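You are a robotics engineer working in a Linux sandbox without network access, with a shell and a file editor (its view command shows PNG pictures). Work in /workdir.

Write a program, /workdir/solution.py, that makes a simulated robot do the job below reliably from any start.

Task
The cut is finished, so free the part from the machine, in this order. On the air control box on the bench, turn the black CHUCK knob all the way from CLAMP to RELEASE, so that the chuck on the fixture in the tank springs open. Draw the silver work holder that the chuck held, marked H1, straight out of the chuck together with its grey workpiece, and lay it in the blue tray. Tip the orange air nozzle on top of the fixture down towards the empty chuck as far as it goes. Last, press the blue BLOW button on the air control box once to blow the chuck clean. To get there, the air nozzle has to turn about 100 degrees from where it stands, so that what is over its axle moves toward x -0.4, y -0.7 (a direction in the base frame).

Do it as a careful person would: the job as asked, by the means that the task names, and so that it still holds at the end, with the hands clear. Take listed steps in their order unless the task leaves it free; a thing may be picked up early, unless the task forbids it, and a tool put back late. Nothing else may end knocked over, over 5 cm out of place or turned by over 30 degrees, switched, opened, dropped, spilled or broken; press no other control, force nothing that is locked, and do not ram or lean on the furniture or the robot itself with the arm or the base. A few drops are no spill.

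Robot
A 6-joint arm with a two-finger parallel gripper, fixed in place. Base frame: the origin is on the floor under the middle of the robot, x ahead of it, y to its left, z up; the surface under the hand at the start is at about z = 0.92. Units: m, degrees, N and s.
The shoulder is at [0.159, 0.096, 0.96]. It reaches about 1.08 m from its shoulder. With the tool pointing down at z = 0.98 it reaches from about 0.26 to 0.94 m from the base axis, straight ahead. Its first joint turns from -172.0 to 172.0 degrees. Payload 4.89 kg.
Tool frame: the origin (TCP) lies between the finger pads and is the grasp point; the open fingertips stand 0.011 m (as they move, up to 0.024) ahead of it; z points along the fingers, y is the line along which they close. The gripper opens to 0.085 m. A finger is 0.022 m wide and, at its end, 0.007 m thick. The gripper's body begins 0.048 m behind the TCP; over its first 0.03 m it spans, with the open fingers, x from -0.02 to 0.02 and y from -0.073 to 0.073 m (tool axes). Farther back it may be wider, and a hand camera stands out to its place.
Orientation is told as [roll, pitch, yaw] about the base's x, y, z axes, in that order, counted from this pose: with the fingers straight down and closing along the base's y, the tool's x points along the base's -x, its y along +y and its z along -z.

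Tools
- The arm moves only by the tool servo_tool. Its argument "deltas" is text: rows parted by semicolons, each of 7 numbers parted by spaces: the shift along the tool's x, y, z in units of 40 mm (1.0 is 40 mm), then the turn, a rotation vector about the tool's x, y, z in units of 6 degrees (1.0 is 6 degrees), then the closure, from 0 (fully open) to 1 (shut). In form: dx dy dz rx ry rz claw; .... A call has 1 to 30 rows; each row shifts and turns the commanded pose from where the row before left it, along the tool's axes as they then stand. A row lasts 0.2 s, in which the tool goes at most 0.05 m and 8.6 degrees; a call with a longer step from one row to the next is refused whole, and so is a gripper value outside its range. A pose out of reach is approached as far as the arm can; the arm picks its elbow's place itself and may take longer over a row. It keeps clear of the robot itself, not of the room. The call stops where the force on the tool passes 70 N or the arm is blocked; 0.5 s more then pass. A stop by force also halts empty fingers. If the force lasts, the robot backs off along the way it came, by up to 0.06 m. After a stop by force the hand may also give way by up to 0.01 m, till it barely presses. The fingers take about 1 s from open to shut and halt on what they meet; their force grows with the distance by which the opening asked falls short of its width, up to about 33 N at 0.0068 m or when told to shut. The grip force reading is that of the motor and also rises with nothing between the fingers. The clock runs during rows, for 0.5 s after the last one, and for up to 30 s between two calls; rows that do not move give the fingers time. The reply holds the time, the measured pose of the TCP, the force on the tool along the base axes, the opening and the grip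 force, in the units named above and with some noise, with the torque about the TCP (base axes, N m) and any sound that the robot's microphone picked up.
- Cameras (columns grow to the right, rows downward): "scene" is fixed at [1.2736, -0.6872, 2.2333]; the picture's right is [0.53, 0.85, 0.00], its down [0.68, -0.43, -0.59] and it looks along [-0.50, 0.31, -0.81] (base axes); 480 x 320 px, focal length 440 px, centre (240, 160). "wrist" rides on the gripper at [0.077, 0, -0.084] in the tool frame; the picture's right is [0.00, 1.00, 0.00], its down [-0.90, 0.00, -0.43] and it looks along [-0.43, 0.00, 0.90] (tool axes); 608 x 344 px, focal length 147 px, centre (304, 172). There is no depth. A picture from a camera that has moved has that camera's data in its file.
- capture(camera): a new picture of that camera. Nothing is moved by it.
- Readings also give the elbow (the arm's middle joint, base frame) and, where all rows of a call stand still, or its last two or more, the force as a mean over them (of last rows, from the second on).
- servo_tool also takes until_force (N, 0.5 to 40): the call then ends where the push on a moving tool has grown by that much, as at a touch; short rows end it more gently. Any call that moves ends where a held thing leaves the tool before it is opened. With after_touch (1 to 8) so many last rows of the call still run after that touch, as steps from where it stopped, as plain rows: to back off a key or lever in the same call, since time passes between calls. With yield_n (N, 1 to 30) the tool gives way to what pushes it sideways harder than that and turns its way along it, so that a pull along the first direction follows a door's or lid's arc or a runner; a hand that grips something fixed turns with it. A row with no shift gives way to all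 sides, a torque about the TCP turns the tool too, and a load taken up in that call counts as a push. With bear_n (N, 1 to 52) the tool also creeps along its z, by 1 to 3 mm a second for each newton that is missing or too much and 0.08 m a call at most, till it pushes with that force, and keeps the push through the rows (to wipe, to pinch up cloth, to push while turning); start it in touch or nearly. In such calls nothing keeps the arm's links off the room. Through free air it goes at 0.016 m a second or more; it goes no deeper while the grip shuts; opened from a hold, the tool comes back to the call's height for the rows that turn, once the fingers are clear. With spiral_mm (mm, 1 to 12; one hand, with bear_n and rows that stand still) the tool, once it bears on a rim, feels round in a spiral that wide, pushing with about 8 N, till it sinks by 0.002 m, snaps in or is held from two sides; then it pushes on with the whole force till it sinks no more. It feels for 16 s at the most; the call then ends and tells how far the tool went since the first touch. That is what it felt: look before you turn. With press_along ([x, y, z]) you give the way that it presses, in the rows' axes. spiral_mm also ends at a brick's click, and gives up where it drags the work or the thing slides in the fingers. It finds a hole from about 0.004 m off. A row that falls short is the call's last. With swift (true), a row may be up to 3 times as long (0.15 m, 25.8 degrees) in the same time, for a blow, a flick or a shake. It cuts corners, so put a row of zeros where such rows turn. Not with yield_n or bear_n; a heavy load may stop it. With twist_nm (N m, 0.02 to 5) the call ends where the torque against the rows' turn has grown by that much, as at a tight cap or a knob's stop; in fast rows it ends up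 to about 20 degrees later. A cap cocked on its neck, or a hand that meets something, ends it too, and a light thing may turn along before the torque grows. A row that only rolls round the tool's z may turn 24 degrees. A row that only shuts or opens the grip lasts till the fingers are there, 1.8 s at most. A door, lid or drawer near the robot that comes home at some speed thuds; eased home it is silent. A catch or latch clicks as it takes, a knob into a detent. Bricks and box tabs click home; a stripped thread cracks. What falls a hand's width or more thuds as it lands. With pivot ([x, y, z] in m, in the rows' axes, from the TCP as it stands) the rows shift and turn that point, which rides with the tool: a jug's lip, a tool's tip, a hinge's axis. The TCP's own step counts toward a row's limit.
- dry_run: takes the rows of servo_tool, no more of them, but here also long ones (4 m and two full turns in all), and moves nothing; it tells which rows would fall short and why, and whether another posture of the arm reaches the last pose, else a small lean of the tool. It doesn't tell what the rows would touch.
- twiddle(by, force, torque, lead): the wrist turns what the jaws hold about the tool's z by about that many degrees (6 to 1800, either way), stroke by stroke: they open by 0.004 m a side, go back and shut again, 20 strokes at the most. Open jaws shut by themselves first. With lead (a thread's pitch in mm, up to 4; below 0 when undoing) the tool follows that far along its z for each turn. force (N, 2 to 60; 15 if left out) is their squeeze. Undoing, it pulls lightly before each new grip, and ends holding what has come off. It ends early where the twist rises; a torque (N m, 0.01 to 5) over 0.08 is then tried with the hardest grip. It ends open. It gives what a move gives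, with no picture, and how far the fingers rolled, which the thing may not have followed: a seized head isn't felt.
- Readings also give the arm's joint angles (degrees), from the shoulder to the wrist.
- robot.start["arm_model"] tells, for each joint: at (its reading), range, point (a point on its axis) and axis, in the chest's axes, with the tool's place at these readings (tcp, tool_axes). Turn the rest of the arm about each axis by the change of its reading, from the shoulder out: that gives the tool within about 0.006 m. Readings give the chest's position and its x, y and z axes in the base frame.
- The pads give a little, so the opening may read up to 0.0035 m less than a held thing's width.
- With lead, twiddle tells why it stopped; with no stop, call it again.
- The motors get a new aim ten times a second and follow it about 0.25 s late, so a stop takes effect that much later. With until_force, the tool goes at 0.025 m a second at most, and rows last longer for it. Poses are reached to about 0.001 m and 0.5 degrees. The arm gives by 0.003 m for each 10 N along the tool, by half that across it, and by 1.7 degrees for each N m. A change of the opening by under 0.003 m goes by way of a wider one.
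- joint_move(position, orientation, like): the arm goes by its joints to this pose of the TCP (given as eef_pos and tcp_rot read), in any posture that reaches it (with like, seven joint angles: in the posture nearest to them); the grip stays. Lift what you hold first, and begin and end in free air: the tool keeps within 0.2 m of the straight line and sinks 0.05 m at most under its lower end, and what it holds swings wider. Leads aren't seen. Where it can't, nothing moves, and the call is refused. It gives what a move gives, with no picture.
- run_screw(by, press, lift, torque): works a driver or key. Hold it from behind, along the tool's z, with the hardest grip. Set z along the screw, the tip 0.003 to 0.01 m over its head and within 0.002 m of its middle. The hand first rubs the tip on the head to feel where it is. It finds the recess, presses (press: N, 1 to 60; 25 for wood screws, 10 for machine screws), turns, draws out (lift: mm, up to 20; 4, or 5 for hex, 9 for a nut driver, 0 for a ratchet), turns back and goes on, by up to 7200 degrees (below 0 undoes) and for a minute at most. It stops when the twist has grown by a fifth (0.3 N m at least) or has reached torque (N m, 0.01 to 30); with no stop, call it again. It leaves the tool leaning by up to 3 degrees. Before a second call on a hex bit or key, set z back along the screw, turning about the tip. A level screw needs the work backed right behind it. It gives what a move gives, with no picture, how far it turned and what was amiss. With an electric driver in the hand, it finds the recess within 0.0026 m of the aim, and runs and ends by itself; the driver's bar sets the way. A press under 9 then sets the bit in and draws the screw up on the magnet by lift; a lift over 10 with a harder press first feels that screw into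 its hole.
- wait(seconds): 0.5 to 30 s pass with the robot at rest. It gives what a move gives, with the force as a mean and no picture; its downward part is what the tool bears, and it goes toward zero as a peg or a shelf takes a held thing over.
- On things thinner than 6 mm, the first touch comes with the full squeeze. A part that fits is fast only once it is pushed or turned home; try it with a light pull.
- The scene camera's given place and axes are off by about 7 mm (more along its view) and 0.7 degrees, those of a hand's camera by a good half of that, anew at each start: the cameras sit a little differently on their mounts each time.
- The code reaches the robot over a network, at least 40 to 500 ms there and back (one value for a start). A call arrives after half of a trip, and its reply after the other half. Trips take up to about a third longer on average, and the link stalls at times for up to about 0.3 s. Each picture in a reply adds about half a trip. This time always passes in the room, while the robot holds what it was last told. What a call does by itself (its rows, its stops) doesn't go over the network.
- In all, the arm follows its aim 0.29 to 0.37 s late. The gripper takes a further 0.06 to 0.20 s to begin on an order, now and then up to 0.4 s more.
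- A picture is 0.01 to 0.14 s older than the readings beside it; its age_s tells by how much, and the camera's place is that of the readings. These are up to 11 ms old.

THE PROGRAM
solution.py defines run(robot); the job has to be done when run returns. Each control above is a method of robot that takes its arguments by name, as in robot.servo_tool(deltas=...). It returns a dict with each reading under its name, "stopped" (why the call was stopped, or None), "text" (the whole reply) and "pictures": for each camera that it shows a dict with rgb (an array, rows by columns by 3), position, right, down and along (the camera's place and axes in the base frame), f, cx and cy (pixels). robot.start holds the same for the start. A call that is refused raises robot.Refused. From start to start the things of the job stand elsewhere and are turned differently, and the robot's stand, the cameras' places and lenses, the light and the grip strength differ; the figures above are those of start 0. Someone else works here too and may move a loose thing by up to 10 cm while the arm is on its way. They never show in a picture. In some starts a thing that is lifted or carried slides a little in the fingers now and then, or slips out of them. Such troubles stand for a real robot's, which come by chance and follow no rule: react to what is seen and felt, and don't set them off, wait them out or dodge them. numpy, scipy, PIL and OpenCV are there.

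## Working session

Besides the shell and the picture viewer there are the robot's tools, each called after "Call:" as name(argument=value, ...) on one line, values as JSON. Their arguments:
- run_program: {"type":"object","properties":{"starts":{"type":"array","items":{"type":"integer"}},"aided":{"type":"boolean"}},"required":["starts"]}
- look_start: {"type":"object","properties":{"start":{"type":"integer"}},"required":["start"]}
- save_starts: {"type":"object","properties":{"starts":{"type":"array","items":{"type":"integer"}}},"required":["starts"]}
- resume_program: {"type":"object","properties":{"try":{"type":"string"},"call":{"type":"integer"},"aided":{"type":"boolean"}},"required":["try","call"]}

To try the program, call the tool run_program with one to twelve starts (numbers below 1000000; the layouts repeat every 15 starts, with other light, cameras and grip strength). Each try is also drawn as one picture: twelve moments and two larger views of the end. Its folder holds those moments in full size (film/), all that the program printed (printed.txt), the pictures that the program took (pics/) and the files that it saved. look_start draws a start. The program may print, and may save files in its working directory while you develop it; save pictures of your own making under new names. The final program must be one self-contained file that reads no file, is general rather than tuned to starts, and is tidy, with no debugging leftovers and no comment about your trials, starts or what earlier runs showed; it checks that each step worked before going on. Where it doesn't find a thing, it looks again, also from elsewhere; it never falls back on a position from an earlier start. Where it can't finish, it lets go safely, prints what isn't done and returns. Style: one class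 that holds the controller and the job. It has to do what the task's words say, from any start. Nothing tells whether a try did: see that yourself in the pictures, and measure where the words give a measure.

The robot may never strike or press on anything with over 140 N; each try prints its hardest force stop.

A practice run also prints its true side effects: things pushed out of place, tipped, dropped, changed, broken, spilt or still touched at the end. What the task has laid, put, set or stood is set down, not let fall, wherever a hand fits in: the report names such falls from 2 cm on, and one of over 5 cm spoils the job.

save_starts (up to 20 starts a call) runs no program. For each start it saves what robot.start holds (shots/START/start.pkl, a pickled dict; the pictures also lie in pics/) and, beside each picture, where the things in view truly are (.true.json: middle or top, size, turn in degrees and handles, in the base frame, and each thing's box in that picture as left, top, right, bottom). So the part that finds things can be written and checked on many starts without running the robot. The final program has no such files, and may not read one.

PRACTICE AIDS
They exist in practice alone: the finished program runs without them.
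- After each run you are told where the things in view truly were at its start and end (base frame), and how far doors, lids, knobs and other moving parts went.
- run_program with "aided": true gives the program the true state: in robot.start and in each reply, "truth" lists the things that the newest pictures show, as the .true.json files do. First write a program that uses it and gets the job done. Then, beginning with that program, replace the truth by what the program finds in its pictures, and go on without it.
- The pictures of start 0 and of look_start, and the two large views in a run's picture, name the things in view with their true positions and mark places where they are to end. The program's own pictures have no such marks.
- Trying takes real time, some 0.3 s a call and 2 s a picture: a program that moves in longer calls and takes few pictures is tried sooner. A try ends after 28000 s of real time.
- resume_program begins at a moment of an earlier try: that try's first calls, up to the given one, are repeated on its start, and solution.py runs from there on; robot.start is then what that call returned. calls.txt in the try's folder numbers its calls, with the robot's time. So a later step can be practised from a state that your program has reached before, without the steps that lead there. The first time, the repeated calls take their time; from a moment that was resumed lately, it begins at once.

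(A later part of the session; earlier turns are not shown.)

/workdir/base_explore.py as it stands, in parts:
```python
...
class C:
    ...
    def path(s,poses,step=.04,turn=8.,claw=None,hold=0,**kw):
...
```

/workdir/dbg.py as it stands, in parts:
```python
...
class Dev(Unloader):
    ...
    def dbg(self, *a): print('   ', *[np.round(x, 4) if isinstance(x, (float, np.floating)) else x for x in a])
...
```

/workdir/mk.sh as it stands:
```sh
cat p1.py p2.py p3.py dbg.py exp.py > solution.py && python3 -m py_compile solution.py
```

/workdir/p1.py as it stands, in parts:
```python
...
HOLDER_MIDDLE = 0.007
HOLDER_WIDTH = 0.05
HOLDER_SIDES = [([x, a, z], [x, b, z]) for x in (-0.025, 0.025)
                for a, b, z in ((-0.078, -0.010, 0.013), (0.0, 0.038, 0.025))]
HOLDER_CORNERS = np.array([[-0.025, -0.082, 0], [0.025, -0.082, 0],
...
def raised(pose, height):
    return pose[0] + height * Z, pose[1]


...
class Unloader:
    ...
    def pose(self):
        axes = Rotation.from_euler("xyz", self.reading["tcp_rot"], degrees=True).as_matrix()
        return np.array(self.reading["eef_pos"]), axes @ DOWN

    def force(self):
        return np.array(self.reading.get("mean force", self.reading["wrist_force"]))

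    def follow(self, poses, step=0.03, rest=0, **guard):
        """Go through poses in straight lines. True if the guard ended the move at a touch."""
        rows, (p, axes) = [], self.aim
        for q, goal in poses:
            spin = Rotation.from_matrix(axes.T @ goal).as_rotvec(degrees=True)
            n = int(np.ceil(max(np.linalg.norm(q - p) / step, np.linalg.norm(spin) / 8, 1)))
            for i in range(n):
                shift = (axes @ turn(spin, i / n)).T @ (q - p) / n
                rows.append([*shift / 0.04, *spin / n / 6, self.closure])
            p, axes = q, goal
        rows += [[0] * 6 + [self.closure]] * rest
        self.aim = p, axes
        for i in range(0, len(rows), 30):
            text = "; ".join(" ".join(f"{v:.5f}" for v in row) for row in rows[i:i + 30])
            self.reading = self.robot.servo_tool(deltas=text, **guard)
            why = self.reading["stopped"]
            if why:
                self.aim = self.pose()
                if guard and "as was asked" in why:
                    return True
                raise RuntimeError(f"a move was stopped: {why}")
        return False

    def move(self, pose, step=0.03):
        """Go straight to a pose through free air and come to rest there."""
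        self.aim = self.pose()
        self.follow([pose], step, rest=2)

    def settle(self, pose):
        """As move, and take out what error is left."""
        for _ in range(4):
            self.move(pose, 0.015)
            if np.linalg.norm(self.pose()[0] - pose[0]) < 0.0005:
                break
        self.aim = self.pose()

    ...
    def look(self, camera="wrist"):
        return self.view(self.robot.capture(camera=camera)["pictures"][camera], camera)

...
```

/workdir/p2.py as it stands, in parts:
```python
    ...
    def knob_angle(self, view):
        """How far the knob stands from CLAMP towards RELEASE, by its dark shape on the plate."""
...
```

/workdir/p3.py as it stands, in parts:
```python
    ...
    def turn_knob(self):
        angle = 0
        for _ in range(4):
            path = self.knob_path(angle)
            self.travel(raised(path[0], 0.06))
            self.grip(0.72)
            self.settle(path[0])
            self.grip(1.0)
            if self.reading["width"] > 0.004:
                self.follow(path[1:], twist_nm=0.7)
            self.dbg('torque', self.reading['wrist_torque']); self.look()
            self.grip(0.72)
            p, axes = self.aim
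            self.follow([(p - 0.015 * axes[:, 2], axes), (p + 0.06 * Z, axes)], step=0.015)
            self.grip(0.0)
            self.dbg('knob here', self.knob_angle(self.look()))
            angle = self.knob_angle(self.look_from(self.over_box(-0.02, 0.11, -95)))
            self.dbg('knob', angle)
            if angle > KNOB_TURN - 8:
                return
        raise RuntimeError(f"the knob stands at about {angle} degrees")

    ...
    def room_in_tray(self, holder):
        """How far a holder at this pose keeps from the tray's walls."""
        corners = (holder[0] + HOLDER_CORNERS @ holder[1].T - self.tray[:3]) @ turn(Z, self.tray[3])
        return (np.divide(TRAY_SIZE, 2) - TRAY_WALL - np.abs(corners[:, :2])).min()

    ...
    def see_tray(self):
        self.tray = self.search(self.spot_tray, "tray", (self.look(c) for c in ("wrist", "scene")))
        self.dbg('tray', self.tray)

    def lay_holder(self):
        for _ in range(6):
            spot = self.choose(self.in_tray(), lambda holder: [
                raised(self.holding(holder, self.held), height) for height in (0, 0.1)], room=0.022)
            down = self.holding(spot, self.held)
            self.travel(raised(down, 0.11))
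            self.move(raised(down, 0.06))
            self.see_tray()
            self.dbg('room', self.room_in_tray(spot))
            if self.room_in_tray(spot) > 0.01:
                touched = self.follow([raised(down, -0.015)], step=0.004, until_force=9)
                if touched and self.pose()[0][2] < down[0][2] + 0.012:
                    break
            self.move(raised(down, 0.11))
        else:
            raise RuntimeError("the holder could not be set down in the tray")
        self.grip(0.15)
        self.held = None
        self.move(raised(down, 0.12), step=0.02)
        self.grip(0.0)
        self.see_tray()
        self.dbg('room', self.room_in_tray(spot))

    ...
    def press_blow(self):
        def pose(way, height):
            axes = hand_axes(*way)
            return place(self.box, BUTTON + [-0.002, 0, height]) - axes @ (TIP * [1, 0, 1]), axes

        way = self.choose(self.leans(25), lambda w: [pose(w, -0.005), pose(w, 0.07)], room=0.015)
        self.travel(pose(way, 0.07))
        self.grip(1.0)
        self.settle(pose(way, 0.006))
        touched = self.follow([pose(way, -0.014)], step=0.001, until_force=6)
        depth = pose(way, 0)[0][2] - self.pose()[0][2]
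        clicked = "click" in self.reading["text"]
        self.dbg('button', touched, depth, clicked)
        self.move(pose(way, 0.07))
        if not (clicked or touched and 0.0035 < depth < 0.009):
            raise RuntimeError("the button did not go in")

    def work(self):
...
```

View /workdir/runs/010_start0/film.png

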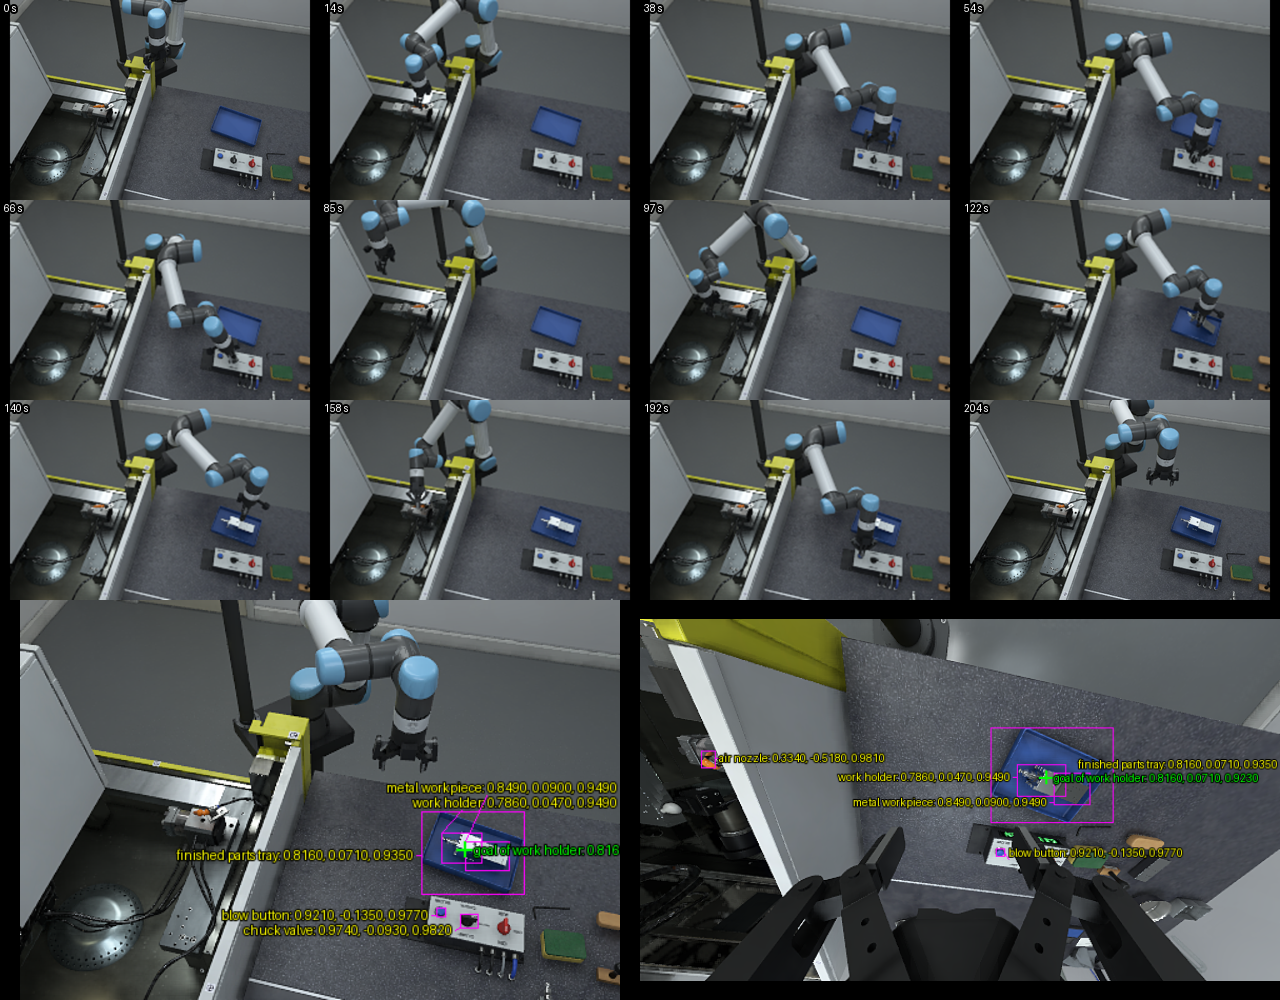

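```bash
cd /workdir && sed -n '20,68p' runs/010_start0/printed.txt | cut -c1-190
```

```text
    machine 0.375 -45.8667 0.3826 0.0776
    knob [np.int64(-1), np.int64(-4), np.int64(0), np.int64(-1)]
    FIT [  0.3428  -0.514    0.9857 -44.9667] [  0.9736  -0.0938   0.9689 -45.0433] [ 0.0016  0.0008 -0.0014  0.5974 -0.1218  0.1057] [ 0.8164  0.0706  0.95   34.5   ]
47.4 [-5.9, 1.3, 95.8] e [-1.1, 1.3, 0.4] 0.1 lean 25 cl 20 F [-0.0, -0.0, -0.1] T [0.01, 0.01, 0.0] w 0.0853 0.2
49.8 [-5.9, 1.3, 95.8] e [-1.1, 1.3, 0.4] 0.1 lean 25 cl 0 F [0.1, 0.1, -0.0] T [0.03, -0.03, 0.01] w 0.0239 0.0
52.1 [-4.3, -0.4, 36.1] e [0.5, -0.4, 0.7] 0.1 lean 25 cl 33 F [0.3, -0.1, -0.0] T [-0.04, 0.01, 0.01] w 0.0239 0.1
53.7 [-5.1, -0.8, 35.5] e [-0.3, -0.8, 0.1] 0.1 lean 25 cl 33 F [0.2, 0.0, 0.3] T [0.02, 0.04, -0.01] w 0.0239 0.8
55.3 [-4.4, 0.7, 35.6] e [0.3, 0.7, 0.2] 0.4 lean 25 cl 33 F [-0.1, 0.2, 0.5] T [0.03, -0.01, -0.01] w 0.0239 0.0
56.9 [-4.1, -0.2, 36.3] e [0.7, -0.2, 0.9] 0.1 lean 25 cl 33 F [0.2, 0.0, 0.1] T [0.02, 0.02, 0.02] w 0.0239 0.1
58.9 [-4.0, -0.7, 36.3] e [0.1, -0.5, 0.0] 0.2 lean 25 cl 0 F [-0.5, -1.6, 0.0] T [-0.08, 0.1, 0.02] w 0.0088 33.4
65.8 [-0.1, -5.6, 36.5] e [0.4, 0.5, 1.8] 1.9 lean 30 cl 32 F [0.4, -2.3, 5.6] T [-0.13, 0.71, -0.98] w 0.0146 32.9 heard: click
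    torque [0.41, 0.59, -0.98]
    pic 8
69.0 [-0.3, -5.4, 36.9] e [0.2, 0.6, 2.2] 2.6 lean 30 cl 0 F [0.1, 0.7, 0.7] T [0.04, -0.01, 0.0] w 0.0238 0.1
71.2 [-1.4, -5.4, 91.9] e [-0.9, 0.6, -2.8] 0.2 lean 30 cl 18 F [0.4, -0.2, 0.0] T [-0.02, 0.01, -0.02] w 0.0238 0.0
73.8 [-1.5, -5.4, 93.2] e [-1.1, 0.6, -1.5] 0.2 lean 30 cl 0 F [0.0, 0.1, 0.1] T [0.01, -0.01, -0.02] w 0.0851 0.1
    pic 9
    knob here 93
77.0 [-19.9, -1.2, 109.9] e [0.1, -1.2, -0.1] 0.2 lean 20 cl 19 F [0.2, -0.4, 0.0] T [0.0, -0.01, -0.03] w 0.0851 0.0
    pic 10
    knob 90
87.5 [1.9, -164.5, 34.1] e [1.9, 1.4, 1.0] 0.4 lean 7 cl 32 F [0.5, -0.1, -0.4] T [0.01, -0.02, -0.01] w 0.0851 0.1
89.8 [-1.3, -167.0, -31.1] e [-1.3, -1.1, 0.8] 0.4 lean 7 cl 51 F [0.1, -0.1, -0.2] T [-0.03, -0.03, 0.0] w 0.0851 0.0
91.4 [-0.5, -166.0, -32.0] e [-0.5, -0.0, -0.1] 0.5 lean 7 cl 51 F [-0.2, -0.1, -0.2] T [-0.01, 0.01, 0.01] w 0.0851 0.1
93.0 [0.4, -165.7, -33.2] e [0.4, 0.2, -1.3] 0.4 lean 7 cl 51 F [0.2, -0.0, 0.0] T [0.01, -0.01, -0.02] w 0.0851 0.1
94.6 [0.3, -165.4, -32.0] e [0.3, 0.5, -0.1] 0.4 lean 7 cl 51 F [0.3, 0.0, 0.1] T [-0.01, -0.03, -0.02] w 0.0851 0.1
97.4 [-0.3, -166.8, -77.5] e [-0.3, -0.9, -0.6] 0.4 lean 7 cl 44 F [0.3, -0.1, -0.2] T [0.0, 0.0, -0.01] w 0.0851 0.0
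99.8 [0.2, -166.8, -77.6] e [0.2, -0.8, -0.7] 0.3 lean 7 cl 0 F [0.0, -0.2, 0.2] T [-0.03, 0.01, -0.04] w 0.0501 32.4
104.1 [1.5, -236.9, -68.2] e [1.5, -0.9, -0.2] 0.3 lean 0 cl 35 F [0.4, 0.3, -7.3] T [0.04, -0.01, -0.02] w 0.0501 32.5
    pic 11
107.1 [0.8, -235.5, 29.9] e [0.8, 0.5, -0.1] 0.3 lean 0 cl 47 F [-0.2, 0.1, -7.2] T [0.01, -0.01, 0.03] w 0.0501 33.2
117.5 [-72.3, 754.2, 76.8] e [4.4, -1.0, 1.5] 0.1 lean 0 cl 54 F [0.5, 0.6, -7.1] T [-0.09, 0.04, 0.01] w 0.0501 32.7
119.3 [-77.1, 757.0, 26.0] e [-0.4, 1.8, 0.7] 0.1 lean 0 cl 70 F [-0.0, 0.3, -7.5] T [-0.08, 0.01, 0.03] w 0.0501 32.3
    pic 12
    tray [ 0.8167  0.0694  0.95   34.5   ]
    room 0.0205
122.5 [-78.6, 757.4, 5.2] e [-1.9, 2.2, 54.9] 0.5 lean 0 cl 50 F [-0.4, -1.0, -7.2] T [-0.08, -0.01, 0.0] w 0.0501 31.7 stopped in row 8: the force on the tool changed by as much as was aske
124.5 [-76.8, 755.4, 75.3] e [-0.1, 0.2, -0.0] 0.5 lean 0 cl 54 F [-0.1, -0.4, -6.4] T [-0.09, 0.02, -0.02] w 0.0501 30.9
126.1 [-75.5, 754.8, 75.7] e [0.2, 0.2, 0.4] 0.1 lean 0 cl 54 F [0.1, 0.3, -7.2] T [-0.06, 0.04, -0.01] w 0.0501 31.2
127.8 [-75.2, 755.4, 24.5] e [0.5, 0.8, -0.8] 0.2 lean 0 cl 70 F [0.3, 0.3, -8.0] T [-0.01, 0.03, -0.03] w 0.0501 31.5
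    pic 13
    tray [ 0.8162  0.0705  0.95   34.5   ]
    room 0.0208
132.6 [-74.8, 752.5, -27.9] e [0.8, -2.1, 21.8] 0.6 lean 0 cl 50 F [0.1, -0.3, -5.3] T [-0.01, 0.01, 0.0] w 0.0498 31.2 stopped in row 16: the force on the tool changed by as much as was ask
134.8 [-74.8, 752.6, -27.9] e [0.0, 0.1, 0.0] 0.4 lean 1 cl 0 F [-0.2, -0.0, -0.7] T [0.02, -0.02, -0.01] w 0.072 0.0
137.4 [-75.3, 757.1, 86.2] e [0.3, 2.5, 0.9] 0.1 lean 0 cl 51 F [-0.1, -0.2, 0.2] T [-0.02, 0.02, 0.03] w 0.072 0.0
139.4 [-75.2, 757.0, 86.2] e [0.4, 2.4, 0.9] 0.1 lean 0 cl 0 F [0.0, -0.1, 0.0] T [0.0, 0.0, -0.01] w 0.0853 0.0
    pic 14
    tray [ 0.8166  0.0709  0.95   34.5   ]
```

```bash
cd /workdir && python3 - <<'E'
s=open('p1.py').read()
s=s.replace('"as was asked" in why','"asked" in why')
s=s.replace('''        for _ in range(4):
            self.move(pose, 0.015)
            if np.linalg.norm(self.pose()[0] - pose[0]) < 0.0005:''','''        for _ in range(4):
            self.move(pose, 0.015)
            if np.linalg.norm(self.pose()[0] - pose[0]) < 0.0013:''')
open('p1.py','w').write(s)
s=open('p3.py').read()
s=s.replace('''            if self.reading["width"] > 0.004:
                self.follow(path[1:], twist_nm=0.7)
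''','''            if self.reading["width"] > 0.004 and not self.follow(path[1:19], twist_nm=1.2):
                self.follow(path[19:], twist_nm=0.4)
''')
s=s.replace('''            if self.room_in_tray(spot) > 0.01:
                touched = self.follow([raised(down, -0.015)], step=0.004, until_force=9)
                if touched and self.pose()[0][2] < down[0][2] + 0.012:
                    break
''','''            if self.room_in_tray(spot) > 0.01 and self.set_down(raised(down, -0.02)):
                self.see_tray()
                self.dbg('room', self.room_in_tray(spot), 'high', self.pose()[0][2] - down[0][2])
                if self.room_in_tray(spot) > 0:
                    break
''')
s=s.replace('''    def lay_holder(self):''','''    def set_down(self, lowest):
        """Lower the holder, to this pose at most, till something else bears its weight."""
        for _ in range(6):
            if not self.follow([lowest], step=0.004, until_force=9):
                return False
            self.follow([raised(self.pose(), -0.003)], rest=3)
            if self.force()[2] > -0.4 * HOLDER_WEIGHT:
                return True
        return False

    def lay_holder(self):''')
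s=s.replace("step=0.001, until_force=6)","step=0.001, until_force=10)").replace("pose(way, -0.014)","pose(way, -0.018)")
s=s.replace("            self.dbg('knob here', self.knob_angle(self.look()))\n","")
open('p3.py','w').write(s)
s=open('p1.py').read()
s=s.replace('HOLDER_WIDTH = 0.05\n','HOLDER_WIDTH = 0.05\nHOLDER_WEIGHT = 7.0\n')
open('p1.py','w').write(s)
E
cat > exp.py <<'E'
def run(robot):
    import io, contextlib
    u = Dev(robot); buf = io.StringIO()
    try:
        with contextlib.redirect_stdout(buf):
            u.work()
        print('OK')
    except RuntimeError as e:
        print('FAILED', e); print(buf.getvalue()[-700:]); u.look(); u.look('scene')
    finally:
        open('trace.txt', 'w').write(buf.getvalue())
        pickle.dump(u.log, open('log.pkl', 'wb'))
E
sh mk.sh
```

```text
(no output)
```

Call:
run_program(starts=[1,2,3,4,5,6,7])

```text
start 1: the program ran to its end; ended at 183 s after 74 calls; force stops 0; side effects: none; picture: runs/011_start1/film.png
truly, at the start (base frame, m): chuck valve middle [1.045, -0.166, 0.982], turned to 90.0 degrees (shut 0.0, open 90.0); work holder middle [0.327, -0.671, 0.915], turned 169.0 degrees; finished parts tray top [0.731, -0.041, 0.923], turned 145.0 degrees; air nozzle middle [0.413, -0.595, 0.994], turned to 0.0 degrees (shut 0.0, open 100.0); blow button middle [0.992, -0.205, 0.977], slid to -0.0 (shut 0.0, open 0.005); chuck middle [0.358, -0.641, 0.915], turned to -0.0 degrees (shut 0.0, open 360.0)
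truly, at the end (base frame, m): chuck valve middle [1.045, -0.164, 0.982], turned to -0.0 degrees (shut 0.0, open 90.0); work holder middle [0.704, -0.022, 0.949], turned -34.0 degrees; finished parts tray top [0.731, -0.041, 0.923], turned 145.0 degrees; air nozzle middle [0.405, -0.589, 0.981], turned to 100.0 degrees (shut 0.0, open 100.0); blow button middle [0.992, -0.205, 0.977], slid to -0.0 (shut 0.0, open 0.005); metal workpiece middle [0.768, -0.066, 0.949], turned -34.0 degrees; finished parts tray middle [0.731, -0.041, 0.935], turned 145.0 degrees
truly, parts that move: chuck valve turns from 0 (shut) to 90 (open) degrees: 90 at the start, -0 to 90 on the way, -0 at the end; air nozzle turns from 0 (shut) to 100 (open) degrees: 0 at the start, 0 to 100 on the way, 100 at the end; blow button slides from 0 (shut) to 5 (open) mm: -0 at the start, -0 to 4.4 on the way, -0 at the end; chuck turns from 0 (shut) to 360 (open) degrees: -0 at the start, -0 to -0 on the way, -0 at the end; clamp screw turns from 0 (shut) to 180 (open) degrees: 0 at the start, 0 to 0 on the way, 0 at the end; air supply valve turns from 0 (shut) to 90 (open) degrees: 90 at the start, 90 to 90 on the way, 90 at the end; tank door slides from 0 (shut) to 270 (open) mm: 270 at the start, 270 to 270 on the way, 270 at the end
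OK

start 2: the program ran to its end; ended at 207 s after 93 calls; force stops 0; side effects: none; picture: runs/011_start2/film.png
truly, at the start (base frame, m): chuck valve middle [0.237, 0.974, 0.982], turned to 90.0 degrees (shut 0.0, open 90.0); work holder middle [0.742, 0.257, 0.915], turned -101.0 degrees; finished parts tray top [0.298, 0.608, 0.923], turned -132.0 degrees; air nozzle middle [0.666, 0.342, 0.994], turned to 0.0 degrees (shut 0.0, open 100.0); chuck middle [0.711, 0.287, 0.915], turned to -0.0 degrees (shut 0.0, open 360.0)
truly, at the end (base frame, m): chuck valve middle [0.235, 0.974, 0.982], turned to -0.0 degrees (shut 0.0, open 90.0); work holder middle [0.319, 0.632, 0.949], turned -132.0 degrees; finished parts tray top [0.298, 0.608, 0.923], turned -131.0 degrees; air nozzle middle [0.66, 0.334, 0.981], turned to 100.0 degrees (shut 0.0, open 100.0); blow button middle [0.276, 0.921, 0.977], slid to -0.0 (shut 0.0, open 0.005); metal workpiece middle [0.267, 0.575, 0.949], turned -132.0 degrees; finished parts tray middle [0.298, 0.608, 0.935], turned -131.0 degrees
truly, parts that move: chuck valve turns from 0 (shut) to 90 (open) degrees: 90 at the start, -0 to 90 on the way, -0 at the end; air nozzle turns from 0 (shut) to 100 (open) degrees: 0 at the start, 0 to 100 on the way, 100 at the end; chuck turns from 0 (shut) to 360 (open) degrees: -0 at the start, -0 to -0 on the way, -0 at the end; clamp screw turns from 0 (shut) to 180 (open) degrees: 0 at the start, 0 to 0 on the way, 0 at the end; air supply valve turns from 0 (shut) to 90 (open) degrees: 90 at the start, 90 to 90 on the way, 90 at the end; blow button slides from 0 (shut) to 5 (open) mm: -0 at the start, -0 to -0 on the way, -0 at the end; head door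 turns from 0 (shut) to 100 (open) degrees: 0 at the start, 0 to 0 on the way, 0 at the end; tank door slides from 0 (shut) to 270 (open) mm: 270 at the start, 270 to 270 on the way, 270 at the end
OK

start 3: the program ran to its end; ended at 206 s after 77 calls; force stops 0; side effects: none; picture: runs/011_start3/film.png
truly, at the start (base frame, m): chuck valve middle [0.806, 0.521, 0.982], turned to 90.0 degrees (shut 0.0, open 90.0); work holder middle [0.656, -0.343, 0.915], turned -146.0 degrees; finished parts tray top [0.582, 0.511, 0.923], turned 145.0 degrees; air nozzle middle [0.663, -0.229, 0.994], turned to 0.0 degrees (shut 0.0, open 100.0); blow button middle [0.797, 0.456, 0.977], slid to -0.0 (shut 0.0, open 0.005)
truly, at the end (base frame, m): chuck valve middle [0.805, 0.523, 0.982], turned to -0.0 degrees (shut 0.0, open 90.0); work holder middle [0.554, 0.53, 0.949], turned -35.0 degrees; finished parts tray top [0.582, 0.511, 0.923], turned 145.0 degrees; air nozzle middle [0.653, -0.231, 0.981], turned to 100.0 degrees (shut 0.0, open 100.0); blow button middle [0.797, 0.456, 0.977], slid to -0.0 (shut 0.0, open 0.005); metal workpiece middle [0.617, 0.485, 0.949], turned -35.0 degrees; finished parts tray middle [0.582, 0.511, 0.935], turned 145.0 degrees
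truly, parts that move: chuck valve turns from 0 (shut) to 90 (open) degrees: 90 at the start, -0 to 90 on the way, -0 at the end; air nozzle turns from 0 (shut) to 100 (open) degrees: 0 at the start, 0 to 100 on the way, 100 at the end; blow button slides from 0 (shut) to 5 (open) mm: -0 at the start, -0 to 4 on the way, -0 at the end; chuck turns from 0 (shut) to 360 (open) degrees: -0 at the start, -0 to -0 on the way, 0 at the end; clamp screw turns from 0 (shut) to 180 (open) degrees: 0 at the start, 0 to 180 on the way, 0 at the end; air supply valve turns from 0 (shut) to 90 (open) degrees: 90 at the start, 90 to 90 on the way, 90 at the end; tank door slides from 0 (shut) to 270 (open) mm: 270 at the start, 270 to 270 on the way, 270 at the end
OK

start 4: the program ran to its end; ended at 188 s after 71 calls; force stops 0; side effects: none; picture: runs/011_start4/film.png
truly, at the start (base frame, m): chuck valve middle [0.832, -0.237, 0.982], turned to 90.0 degrees (shut 0.0, open 90.0); work holder middle [0.115, -0.742, 0.915], turned 169.0 degrees; finished parts tray top [0.406, -0.281, 0.923], turned 131.0 degrees; air nozzle middle [0.201, -0.666, 0.994], turned to 0.0 degrees (shut 0.0, open 100.0); blow button middle [0.78, -0.276, 0.977], slid to -0.0 (shut 0.0, open 0.005); finished parts tray middle [0.406, -0.281, 0.935], turned 131.0 degrees
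truly, at the end (base frame, m): chuck valve middle [0.832, -0.235, 0.982], turned to -0.0 degrees (shut 0.0, open 90.0); work holder middle [0.426, -0.308, 0.949], turned 131.0 degrees; finished parts tray top [0.406, -0.281, 0.923], turned 131.0 degrees; air nozzle middle [0.192, -0.66, 0.981], turned to 100.0 degrees (shut 0.0, open 100.0); blow button middle [0.78, -0.276, 0.977], slid to -0.0 (shut 0.0, open 0.005); air supply valve middle [0.895, -0.174, 0.982], turned to 90.0 degrees (shut 0.0, open 90.0); metal workpiece middle [0.375, -0.249, 0.949], turned 131.0 degrees; finished parts tray middle [0.406, -0.281, 0.935], turned 131.0 degrees
truly, parts that move: chuck valve turns from 0 (shut) to 90 (open) degrees: 90 at the start, -0 to 90 on the way, -0 at the end; air nozzle turns from 0 (shut) to 100 (open) degrees: 0 at the start, 0 to 100 on the way, 100 at the end; blow button slides from 0 (shut) to 5 (open) mm: -0 at the start, -0 to 4.4 on the way, -0 at the end; chuck turns from 0 (shut) to 360 (open) degrees: -0 at the start, -0 to -0 on the way, -0 at the end; clamp screw turns from 0 (shut) to 180 (open) degrees: 0 at the start, 0 to 0 on the way, 0 at the end; air supply valve turns from 0 (shut) to 90 (open) degrees: 90 at the start, 90 to 90 on the way, 90 at the end; tank door slides from 0 (shut) to 270 (open) mm: 270 at the start, 270 to 270 on the way, 270 at the end
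OK

start 5: the program ran to its end; ended at 181 s after 69 calls; force stops 0; side effects: none; picture: runs/011_start5/film.png
truly, at the start (base frame, m): chuck valve middle [0.856, 0.621, 0.982], turned to 90.0 degrees (shut 0.0, open 90.0); work holder middle [0.706, -0.243, 0.915], turned -146.0 degrees; finished parts tray top [0.551, 0.511, 0.923], turned 75.0 degrees; air nozzle middle [0.713, -0.129, 0.994], turned to 0.0 degrees (shut 0.0, open 100.0); blow button middle [0.847, 0.556, 0.977], slid to -0.0 (shut 0.0, open 0.005)
truly, at the end (base frame, m): chuck valve middle [0.855, 0.623, 0.982], turned to -0.0 degrees (shut 0.0, open 90.0); work holder middle [0.561, 0.479, 0.949], turned 73.0 degrees; air nozzle middle [0.703, -0.131, 0.981], turned to 100.0 degrees (shut 0.0, open 100.0); blow button middle [0.847, 0.556, 0.977], slid to -0.0 (shut 0.0, open 0.005); finished parts tray middle [0.551, 0.511, 0.935], turned 75.0 degrees; metal workpiece middle [0.582, 0.554, 0.949], turned 73.0 degrees
truly, parts that move: chuck valve turns from 0 (shut) to 90 (open) degrees: 90 at the start, -0 to 90 on the way, -0 at the end; air nozzle turns from 0 (shut) to 100 (open) degrees: 0 at the start, 0 to 100 on the way, 100 at the end; blow button slides from 0 (shut) to 5 (open) mm: -0 at the start, -0 to 4.4 on the way, -0 at the end; chuck turns from 0 (shut) to 360 (open) degrees: -0 at the start, -0 to -0 on the way, 0 at the end; clamp screw turns from 0 (shut) to 180 (open) degrees: 0 at the start, 0 to 0 on the way, -0 at the end; air supply valve turns from 0 (shut) to 90 (open) degrees: 90 at the start, 90 to 90 on the way, 90 at the end; head door turns from 0 (shut) to 100 (open) degrees: 0 at the start, 0 to 0 on the way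, 0 at the end; tank door slides from 0 (shut) to 270 (open) mm: 270 at the start, 270 to 270 on the way, 270 at the end
OK

start 6: the program ran to its end; ended at 26 s after 13 calls; force stops 0; side effects: none; picture: runs/011_start6/film.png
truly, at the start (base frame, m): chuck valve middle [0.856, 0.421, 0.982], turned to 90.0 degrees (shut 0.0, open 90.0); work holder middle [0.706, -0.443, 0.915], turned -146.0 degrees; finished parts tray top [0.65, 0.308, 0.923], turned -115.0 degrees; air nozzle middle [0.713, -0.329, 0.994], turned to 0.0 degrees (shut 0.0, open 100.0); blow button middle [0.847, 0.356, 0.977], slid to -0.0 (shut 0.0, open 0.005)
truly, at the end (base frame, m): chuck valve middle [0.856, 0.421, 0.982], turned to 90.0 degrees (shut 0.0, open 90.0); work holder middle [0.706, -0.443, 0.915], turned -146.0 degrees; finished parts tray top [0.65, 0.308, 0.923], turned -115.0 degrees; air nozzle middle [0.713, -0.329, 0.994], turned to 0.0 degrees (shut 0.0, open 100.0); blow button middle [0.847, 0.356, 0.977], slid to -0.0 (shut 0.0, open 0.005); air supply valve middle [0.856, 0.509, 0.982], turned to 90.0 degrees (shut 0.0, open 90.0); finished parts tray middle [0.65, 0.308, 0.935], turned -115.0 degrees; hex key middle [0.76, 0.64, 0.922], turned -80.0 degrees; sponge middle [0.85, 0.66, 0.936]; work holder middle [1.006, 0.62, 0.945], turned 0.0 degrees; nail brush middle [0.76, 0.79, 0.937], turned -90.0 degrees; rubber stamp middle [0.9, 0.77, 0.959], turned -90.0 degrees; work holder middle [1.026, 0.7, 0.945], turned 0.0 degrees
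truly, parts that move: chuck valve turns from 0 (shut) to 90 (open) degrees: 90 at the start, 90 to 90 on the way, 90 at the end; air nozzle turns from 0 (shut) to 100 (open) degrees: 0 at the start, 0 to 0 on the way, 0 at the end; blow button slides from 0 (shut) to 5 (open) mm: -0 at the start, -0 to -0 on the way, -0 at the end; chuck turns from 0 (shut) to 360 (open) degrees: -0 at the start, -0 to -0 on the way, -0 at the end; clamp screw turns from 0 (shut) to 180 (open) degrees: 0 at the start, 0 to 0 on the way, 0 at the end; air supply valve turns from 0 (shut) to 90 (open) degrees: 90 at the start, 90 to 90 on the way, 90 at the end
FAILED the arm can't get there without touching the machine
5.1 [-22.4, -50.1, 140.3] e [-2.4, -0.1, 0.3] 0.2 lean 0 cl 68 F [0.3, -0.4, 0.1] T [0.02, 0.0, 0.02] w 0.0851 0.0
    pic 0
8.7 [2.4, -38.3, 80.2] e [2.4, 1.7, 0.2] 0.3 lean 0 cl 71 F [-0.1, -0.2, 0.2] T [0.01, 0.02, 0.03] w 0.0851 0.1
    pic 1
14.6 [0.4, 18.3, 79.7] e [0.4, -1.7, -0.3] 0.1 lean 0 cl 82 F [0.3, -0.0, -0.2] T [0.04, -0.01, 0.01] w 0.0851 0.1
    pic 2
16.6 [-1.7, -63.1, 79.8] e [-1.7, -3.1, -0.2] 0.1 lean 0 cl 77 F [-0.1, -0.4, 0.0] T [0.02, -0.01, 0.02] w 0.0851 0.0
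    pic 3
    machine 0.3428 0.1945 0.354 0.0726
25.5 [-128.2, 3.2, 121.1] e [1.8, 3.2, 1.1] 0.1 lean 0 cl 26 F [0.4, 0.1, -0.6] T [0.01, -0.02, -0.02] w 0.0851 0.0
    pic 4

    pic 5
    pic 6

start 7: the program ran to its end; ended at 179 s after 70 calls; force stops 0; side effects: none; picture: runs/011_start7/film.png
truly, at the start (base frame, m): chuck valve middle [0.166, 0.974, 0.982], turned to 90.0 degrees (shut 0.0, open 90.0); work holder middle [0.671, 0.257, 0.915], turned -101.0 degrees; finished parts tray top [0.166, 0.527, 0.923], turned -159.0 degrees; air nozzle middle [0.595, 0.342, 0.994], turned to 0.0 degrees (shut 0.0, open 100.0); blow button middle [0.205, 0.921, 0.977], slid to -0.0 (shut 0.0, open 0.005)
truly, at the end (base frame, m): chuck valve middle [0.164, 0.974, 0.982], turned to -0.0 degrees (shut 0.0, open 90.0); work holder middle [0.127, 0.539, 0.949], turned 23.0 degrees; finished parts tray top [0.166, 0.527, 0.923], turned -159.0 degrees; air nozzle middle [0.589, 0.334, 0.981], turned to 100.0 degrees (shut 0.0, open 100.0); blow button middle [0.205, 0.921, 0.977], slid to -0.0 (shut 0.0, open 0.005); metal workpiece middle [0.199, 0.567, 0.949], turned 23.0 degrees; finished parts tray middle [0.166, 0.527, 0.935], turned -159.0 degrees; top drawer middle [0.106, 0.718, 0.801], slid to 0.0 (shut 0.0, open 0.42)
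truly, parts that move: chuck valve turns from 0 (shut) to 90 (open) degrees: 90 at the start, 0 to 90 on the way, -0 at the end; air nozzle turns from 0 (shut) to 100 (open) degrees: 0 at the start, 0 to 100 on the way, 100 at the end; blow button slides from 0 (shut) to 5 (open) mm: -0 at the start, -0 to 4.4 on the way, -0 at the end; chuck turns from 0 (shut) to 360 (open) degrees: -0 at the start, -0 to -0 on the way, -0 at the end; clamp screw turns from 0 (shut) to 180 (open) degrees: 0 at the start, 0 to 0 on the way, 0 at the end; air supply valve turns from 0 (shut) to 90 (open) degrees: 90 at the start, 90 to 90 on the way, 90 at the end; tank door slides from 0 (shut) to 270 (open) mm: 270 at the start, 270 to 270 on the way, 270 at the end; top drawer slides from 0 (shut) to 420 (open) mm: 0 at the start, 0 to 0 on the way, 0 at the end
OK
```

```bash
cd /workdir; sed -n '/FIT/,$p' runs/011_start2/trace.txt | cut -c1-175 | sed 's/stopped in row/STOP/; s/the force on the.*//'
```

```text
    FIT [ 0.6556  0.3426  0.9869 45.0623] [ 0.2356  0.9733  0.9701 44.9299] [ 0.0014 -0.      0.0042  0.0224 -0.214   0.0432] [ 0.2705  0.642   0.95   63.    ]
42.5 [-9.6, 0.3, 98.1] e [-0.2, 0.3, 0.2] 0.3 lean 45 cl 19 F [-0.3, -0.1, 0.1] T [-0.01, -0.01, 0.01] w 0.0852 0.1
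44.9 [-9.6, 0.2, 98.3] e [-0.3, 0.2, 0.4] 0.3 lean 45 cl 0 F [-0.1, 0.0, 0.1] T [-0.01, 0.01, 0.0] w 0.0234 0.0
47.0 [-8.0, -0.1, 38.0] e [1.3, -0.1, 0.1] 0.3 lean 45 cl 29 F [-0.1, 0.2, -0.1] T [-0.01, 0.01, 0.04] w 0.0234 0.1
48.4 [-9.0, -0.2, 37.9] e [0.3, -0.2, 0.0] 0.3 lean 45 cl 29 F [0.2, -0.1, 0.2] T [-0.01, -0.0, 0.0] w 0.0234 0.1
50.2 [-9.1, -0.5, 37.9] e [-0.1, -0.2, 0.0] 0.3 lean 45 cl 0 F [0.0, -1.2, 0.4] T [0.01, 0.46, -0.11] w 0.0087 43.1
54.5 [-7.1, -4.6, 39.1] e [-1.1, 1.5, 0.3] 1.3 lean 40 cl 30 F [3.8, 2.6, 3.5] T [0.26, 0.7, -0.27] w 0.0123 42.5
57.4 [-7.6, -7.3, 39.5] e [-3.2, 1.4, 1.6] 1.6 lean 45 cl 32 F [-7.1, -1.5, 5.5] T [0.18, 0.71, -0.58] w 0.0165 43.2 heard: click
    torque [-0.38, 0.63, -0.58]
    pic 8
60.1 [-7.5, -7.2, 39.7] e [-3.1, 1.4, 1.8] 2.3 lean 45 cl 0 F [0.3, -0.0, 0.2] T [0.01, 0.01, 0.0] w 0.0234 0.1
61.9 [-5.2, -8.1, 97.4] e [-0.9, 0.6, -0.5] 0.6 lean 45 cl 22 F [0.3, 0.6, 0.3] T [-0.04, 0.01, -0.01] w 0.0234 0.2
64.0 [-5.4, -7.9, 97.5] e [-1.0, 0.7, -0.4] 0.5 lean 45 cl 0 F [-0.1, -0.2, 0.2] T [-0.01, 0.01, 0.03] w 0.0854 0.0
66.6 [-19.9, -0.4, 110.5] e [0.1, -0.4, 0.5] 0.2 lean 40 cl 23 F [0.3, -0.1, 0.3] T [-0.02, 0.02, 0.0] w 0.0854 0.2
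    pic 9
    knob 91
76.3 [1.0, -165.2, 31.4] e [1.0, 0.7, -1.7] 0.3 lean 7 cl 26 F [0.2, 0.1, -0.5] T [0.03, -0.0, -0.01] w 0.0854 0.0
78.5 [0.4, -166.9, -32.4] e [0.4, -1.0, -0.5] 0.3 lean 7 cl 85 F [0.0, -0.2, -0.2] T [-0.0, -0.01, -0.02] w 0.0854 0.2
81.0 [-0.7, -165.1, -76.6] e [-0.7, 0.9, 0.3] 0.4 lean 7 cl 69 F [1.0, -0.3, 0.0] T [-0.02, 0.02, -0.01] w 0.0854 0.0
83.2 [-0.2, -165.1, -76.2] e [-0.2, 0.8, 0.7] 0.3 lean 7 cl 0 F [2.0, -0.2, 0.1] T [0.01, 0.04, -0.08] w 0.0498 41.8
87.2 [-0.6, -236.1, -68.1] e [-0.6, -0.1, -0.1] 0.3 lean 0 cl 71 F [0.7, 0.8, -6.5] T [0.03, -0.01, 0.01] w 0.0498 41.7
    pic 10
89.6 [-0.3, -235.3, 30.3] e [-0.3, 0.7, 0.3] 0.3 lean 0 cl 57 F [0.0, 0.3, -6.5] T [0.06, 0.01, 0.0] w 0.0498 42.5
98.0 [-67.3, 482.1, 74.5] e [-0.6, 0.2, 0.4] 0.4 lean 0 cl 63 F [0.5, 0.4, -7.7] T [-0.01, -0.04, 0.02] w 0.0498 41.5
99.6 [-66.4, 481.9, 24.3] e [0.3, 0.0, 0.2] 0.4 lean 0 cl 104 F [0.2, 0.0, -7.9] T [0.01, -0.03, -0.03] w 0.0498 41.7
    pic 11
    tray [ 0.2994  0.6087  0.95   48.    ]
    room -0.004
101.5 [-67.1, 480.7, 74.8] e [-0.4, -1.3, 0.7] 0.4 lean 0 cl 115 F [-0.3, -0.4, -6.6] T [0.02, -0.04, -0.04] w 0.0498 42.3
103.1 [-70.1, 440.5, 72.9] e [0.1, 0.8, -1.2] 0.5 lean 0 cl 109 F [-0.0, -0.4, -7.2] T [-0.01, -0.02, 0.05] w 0.0498 42.0
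104.7 [-71.3, 440.3, 24.7] e [-1.1, 0.6, 0.6] 0.4 lean 0 cl 93 F [0.6, 0.3, -7.8] T [0.01, -0.04, 0.0] w 0.0498 41.8
    pic 12
    tray [ 0.2995  0.6091  0.95   48.    ]
    room 0.0206
109.4 [-70.3, 440.0, -34.7] e [-0.1, 0.3, 21.2] 0.2 lean 0 cl 15 F [0.1, 0.3, -6.0] T [-0.05, -0.05, -0.03] w 0.0498 41.5 STOP 18: 
110.9 [-70.6, 439.9, -34.8] e [-0.2, -0.1, 2.9] 0.1 lean 0 cl 32 F [2.3, 0.5, 1.4] T [-0.04, -0.05, -0.02] w 0.0498 42.0
    pic 13
    tray [ 0.2596  0.5644  0.95   48.    ]
    room -0.0385 high 0.0011
113.2 [-69.9, 440.3, 71.0] e [0.3, 0.6, -3.1] 0.3 lean 0 cl 109 F [-0.3, -0.2, -6.3] T [0.02, -0.08, -0.02] w 0.0498 42.2
114.8 [-130.4, 435.1, 72.4] e [-0.7, -1.5, -1.7] 0.3 lean 0 cl 106 F [-1.0, -0.4, -7.0] T [-0.01, -0.01, 0.01] w 0.0498 42.3
116.4 [-128.5, 436.5, 24.3] e [1.2, -0.1, 0.2] 0.4 lean 0 cl 82 F [0.5, 0.2, -7.7] T [0.01, -0.01, -0.03] w 0.0498 42.2
    pic 14
    tray [ 0.2981  0.6077  0.95   48.    ]
    room -0.0369
118.4 [-129.3, 437.7, 74.5] e [0.3, 1.1, 0.4] 0.2 lean 0 cl 106 F [-0.0, -0.2, -6.6] T [-0.01, -0.03, 0.0] w 0.0498 41.2
120.0 [-72.1, 440.5, 74.9] e [-0.3, 0.6, 0.8] 0.3 lean 0 cl 108 F [0.6, 0.5, -6.7] T [0.02, -0.02, 0.02] w 0.0498 41.8
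121.5 [-72.7, 440.5, 24.0] e [-0.8, 0.6, -0.1] 0.4 lean 0 cl 93 F [0.1, 0.2, -7.5] T [0.01, -0.04, -0.02] w 0.0498 41.6
    pic 15
    tray [ 0.2986  0.6086  0.95   48.    ]
    room 0.02
126.2 [-72.6, 438.2, -34.7] e [-0.8, -1.7, 21.2] 0.4 lean 0 cl 15 F [1.2, 0.6, -5.9] T [0.04, -0.02, -0.03] w 0.0498 41.7 STOP 18: 
127.8 [-72.6, 438.2, -34.7] e [0.0, 0.0, 3.0] 0.1 lean 0 cl 32 F [-0.7, -0.2, 1.7] T [0.01, -0.04, 0.03] w 0.0498 41.8
    pic 16
    tray [ 0.2589  0.5636  0.95   49.5   ]
    room -0.038 high 0.0012
130.1 [-72.6, 441.4, 71.2] e [-0.8, 1.5, -2.9] 0.2 lean 0 cl 110 F [-0.2, 0.0, -6.3] T [-0.01, -0.05, 0.0] w 0.0498 41.4
131.7 [-131.5, 435.9, 73.3] e [-0.8, -0.4, -0.8] 0.3 lean 0 cl 106 F [-0.6, 0.0, -7.3] T [0.06, -0.03, 0.0] w 0.0498 41.9
133.2 [-130.7, 436.2, 23.3] e [0.1, -0.1, -0.8] 0.4 lean 0 cl 82 F [0.2, -0.1, -7.6] T [-0.03, -0.04, 0.03] w 0.0498 41.7
    pic 17
    tray [ 0.2974  0.6064  0.95   48.    ]
    room -0.0372
135.2 [-127.8, 435.8, 74.4] e [2.9, -0.6, 0.3] 0.5 lean 0 cl 106 F [-0.5, 0.0, -6.1] T [-0.01, -0.06, -0.03] w 0.0498 42.2
136.8 [-74.2, 438.7, 73.2] e [-0.9, -0.7, -0.9] 0.3 lean 0 cl 107 F [0.6, 0.3, -6.9] T [-0.01, -0.04, 0.01] w 0.0498 41.7
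138.4 [-73.1, 439.7, 24.7] e [0.1, 0.2, 0.6] 0.2 lean 0 cl 93 F [0.4, 0.0, -7.6] T [0.03, -0.08, -0.03] w 0.0498 41.8
    pic 18
    tray [ 0.2991  0.6083  0.95   48.    ]
    room 0.0184
143.1 [-73.2, 440.9, -34.8] e [0.0, 1.5, 21.1] 0.2 lean 0 cl 15 F [-0.3, -0.3, -5.5] T [0.01, -0.01, -0.02] w 0.0498 41.5 STOP 19: 
144.7 [-73.2, 441.0, -34.9] e [0.1, 0.1, 2.9] 0.0 lean 0 cl 33 F [-0.5, -0.2, 1.6] T [0.01, 0.01, 0.02] w 0.0498 41.7
    pic 19
    tray [ 0.2994  0.6092  0.95   48.    ]
    room 0.0175 high 0.001
147.7 [-73.2, 440.9, -34.9] e [0.0, 0.0, 2.9] 0.0 lean 0 cl 0 F [-0.1, 0.3, -0.5] T [-0.0, -0.01, 0.0] w 0.0725 0.0
150.0 [-73.6, 440.0, 80.5] e [-0.4, 0.6, -3.6] 0.0 lean 0 cl 110 F [0.0, -0.1, 0.4] T [0.01, 0.02, 0.02] w 0.0725 0.0
151.8 [-73.5, 440.1, 80.4] e [-0.3, 0.6, -3.7] 0.0 lean 0 cl 0 F [-0.3, 0.1, -0.0] T [-0.04, -0.01, 0.01] w 0.0852 0.1
    pic 20
    tray [ 0.2985  0.6079  0.95   48.    ]
    room 0.0191
158.3 [15.9, 0.2, 98.9] e [1.3, 0.5, 0.2] 0.1 lean 53 cl 55 F [0.4, 0.2, 0.8] T [-0.01, 0.02, 0.01] w 0.0852 0.0
160.9 [15.9, 0.3, 98.9] e [1.3, 0.6, 0.2] 0.1 lean 53 cl 0 F [0.1, 0.1, 0.1] T [-0.01, -0.03, -0.04] w 0.0 32.5
163.1 [14.7, 0.0, 40.3] e [0.0, 0.3, 1.6] 0.1 lean 53 cl 46 F [-0.1, 0.1, -0.1] T [-0.03, -0.03, -0.01] w 0.0 31.9
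164.4 [14.7, -0.9, 38.4] e [0.1, -0.6, -0.3] 0.4 lean 53 cl 46 F [-0.0, -0.2, 0.1] T [0.01, -0.02, -0.02] w 0.0 32.2
170.3 [-5.0, -35.2, 1.1] e [8.7, -11.0, 7.3] 0.2 lean 53 cl 48 F [0.8, -0.6, -0.5] T [0.02, 0.01, -0.01] w 0.0 31.7 STOP 26: 
171.7 [-0.4, -36.7, 6.3] e [0.1, -0.3, 0.0] 0.2 lean 53 cl 68 F [0.2, -0.2, 0.1] T [0.01, -0.0, 0.02] w 0.0 31.7
173.4 [-0.7, -38.2, 76.0] e [-0.2, -1.8, -0.3] 0.6 lean 53 cl 78 F [0.0, 0.1, 0.3] T [-0.01, -0.03, 0.0] w 0.0 32.2
176.0 [-0.7, -38.2, 75.9] e [-0.2, -1.8, -0.4] 0.6 lean 53 cl 0 F [0.0, -0.0, 0.1] T [-0.01, 0.0, 0.01] w 0.0854 0.1
179.2 [11.3, -19.1, 86.2] e [1.3, 0.9, 1.2] 0.3 lean 0 cl 82 F [-0.2, -0.1, 0.1] T [-0.04, -0.04, 0.0] w 0.0854 0.0
    pic 21
    nozzle 96 True
189.3 [-9.3, -65.7, 107.6] e [3.2, -0.2, -0.7] 0.7 lean 30 cl 22 F [0.5, 0.0, 0.0] T [0.01, 0.02, 0.02] w 0.0854 0.0
191.9 [-9.1, -65.7, 107.6] e [3.3, -0.2, -0.7] 0.5 lean 30 cl 0 F [-0.1, 0.2, -0.1] T [-0.01, -0.01, -0.01] w 0.0002 30.6
194.1 [-12.4, -65.2, 44.4] e [0.1, 0.2, 0.1] 0.1 lean 30 cl 37 F [0.2, 0.1, -0.2] T [-0.01, 0.01, 0.02] w 0.0002 31.5
199.1 [-13.2, -65.3, 33.4] e [-0.7, 0.1, 13.1] 0.5 lean 30 cl 41 F [-0.0, 0.4, 2.2] T [-0.01, -0.01, -0.06] w 0.0002 33.2 heard: click STOP 22: 
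    button True 0.0049 True
200.8 [-11.6, -64.9, 106.9] e [0.8, 0.6, -1.4] 0.7 lean 30 cl 22 F [0.1, 0.0, 0.1] T [-0.0, 0.01, 0.0] w 0.0002 31.3
203.4 [-11.7, -64.9, 106.9] e [0.8, 0.5, -1.4] 0.7 lean 30 cl 0 F [0.0, -0.0, 0.1] T [0.04, 0.01, -0.01] w 0.085 0.0
206.8 [-151.7, 497.7, 244.2] e [1.8, 1.1, 1.1] 0.5 lean 0 cl 31 F [-0.8, -0.4, 0.4] T [0.01, -0.0, -0.02] w 0.085 0.0
```

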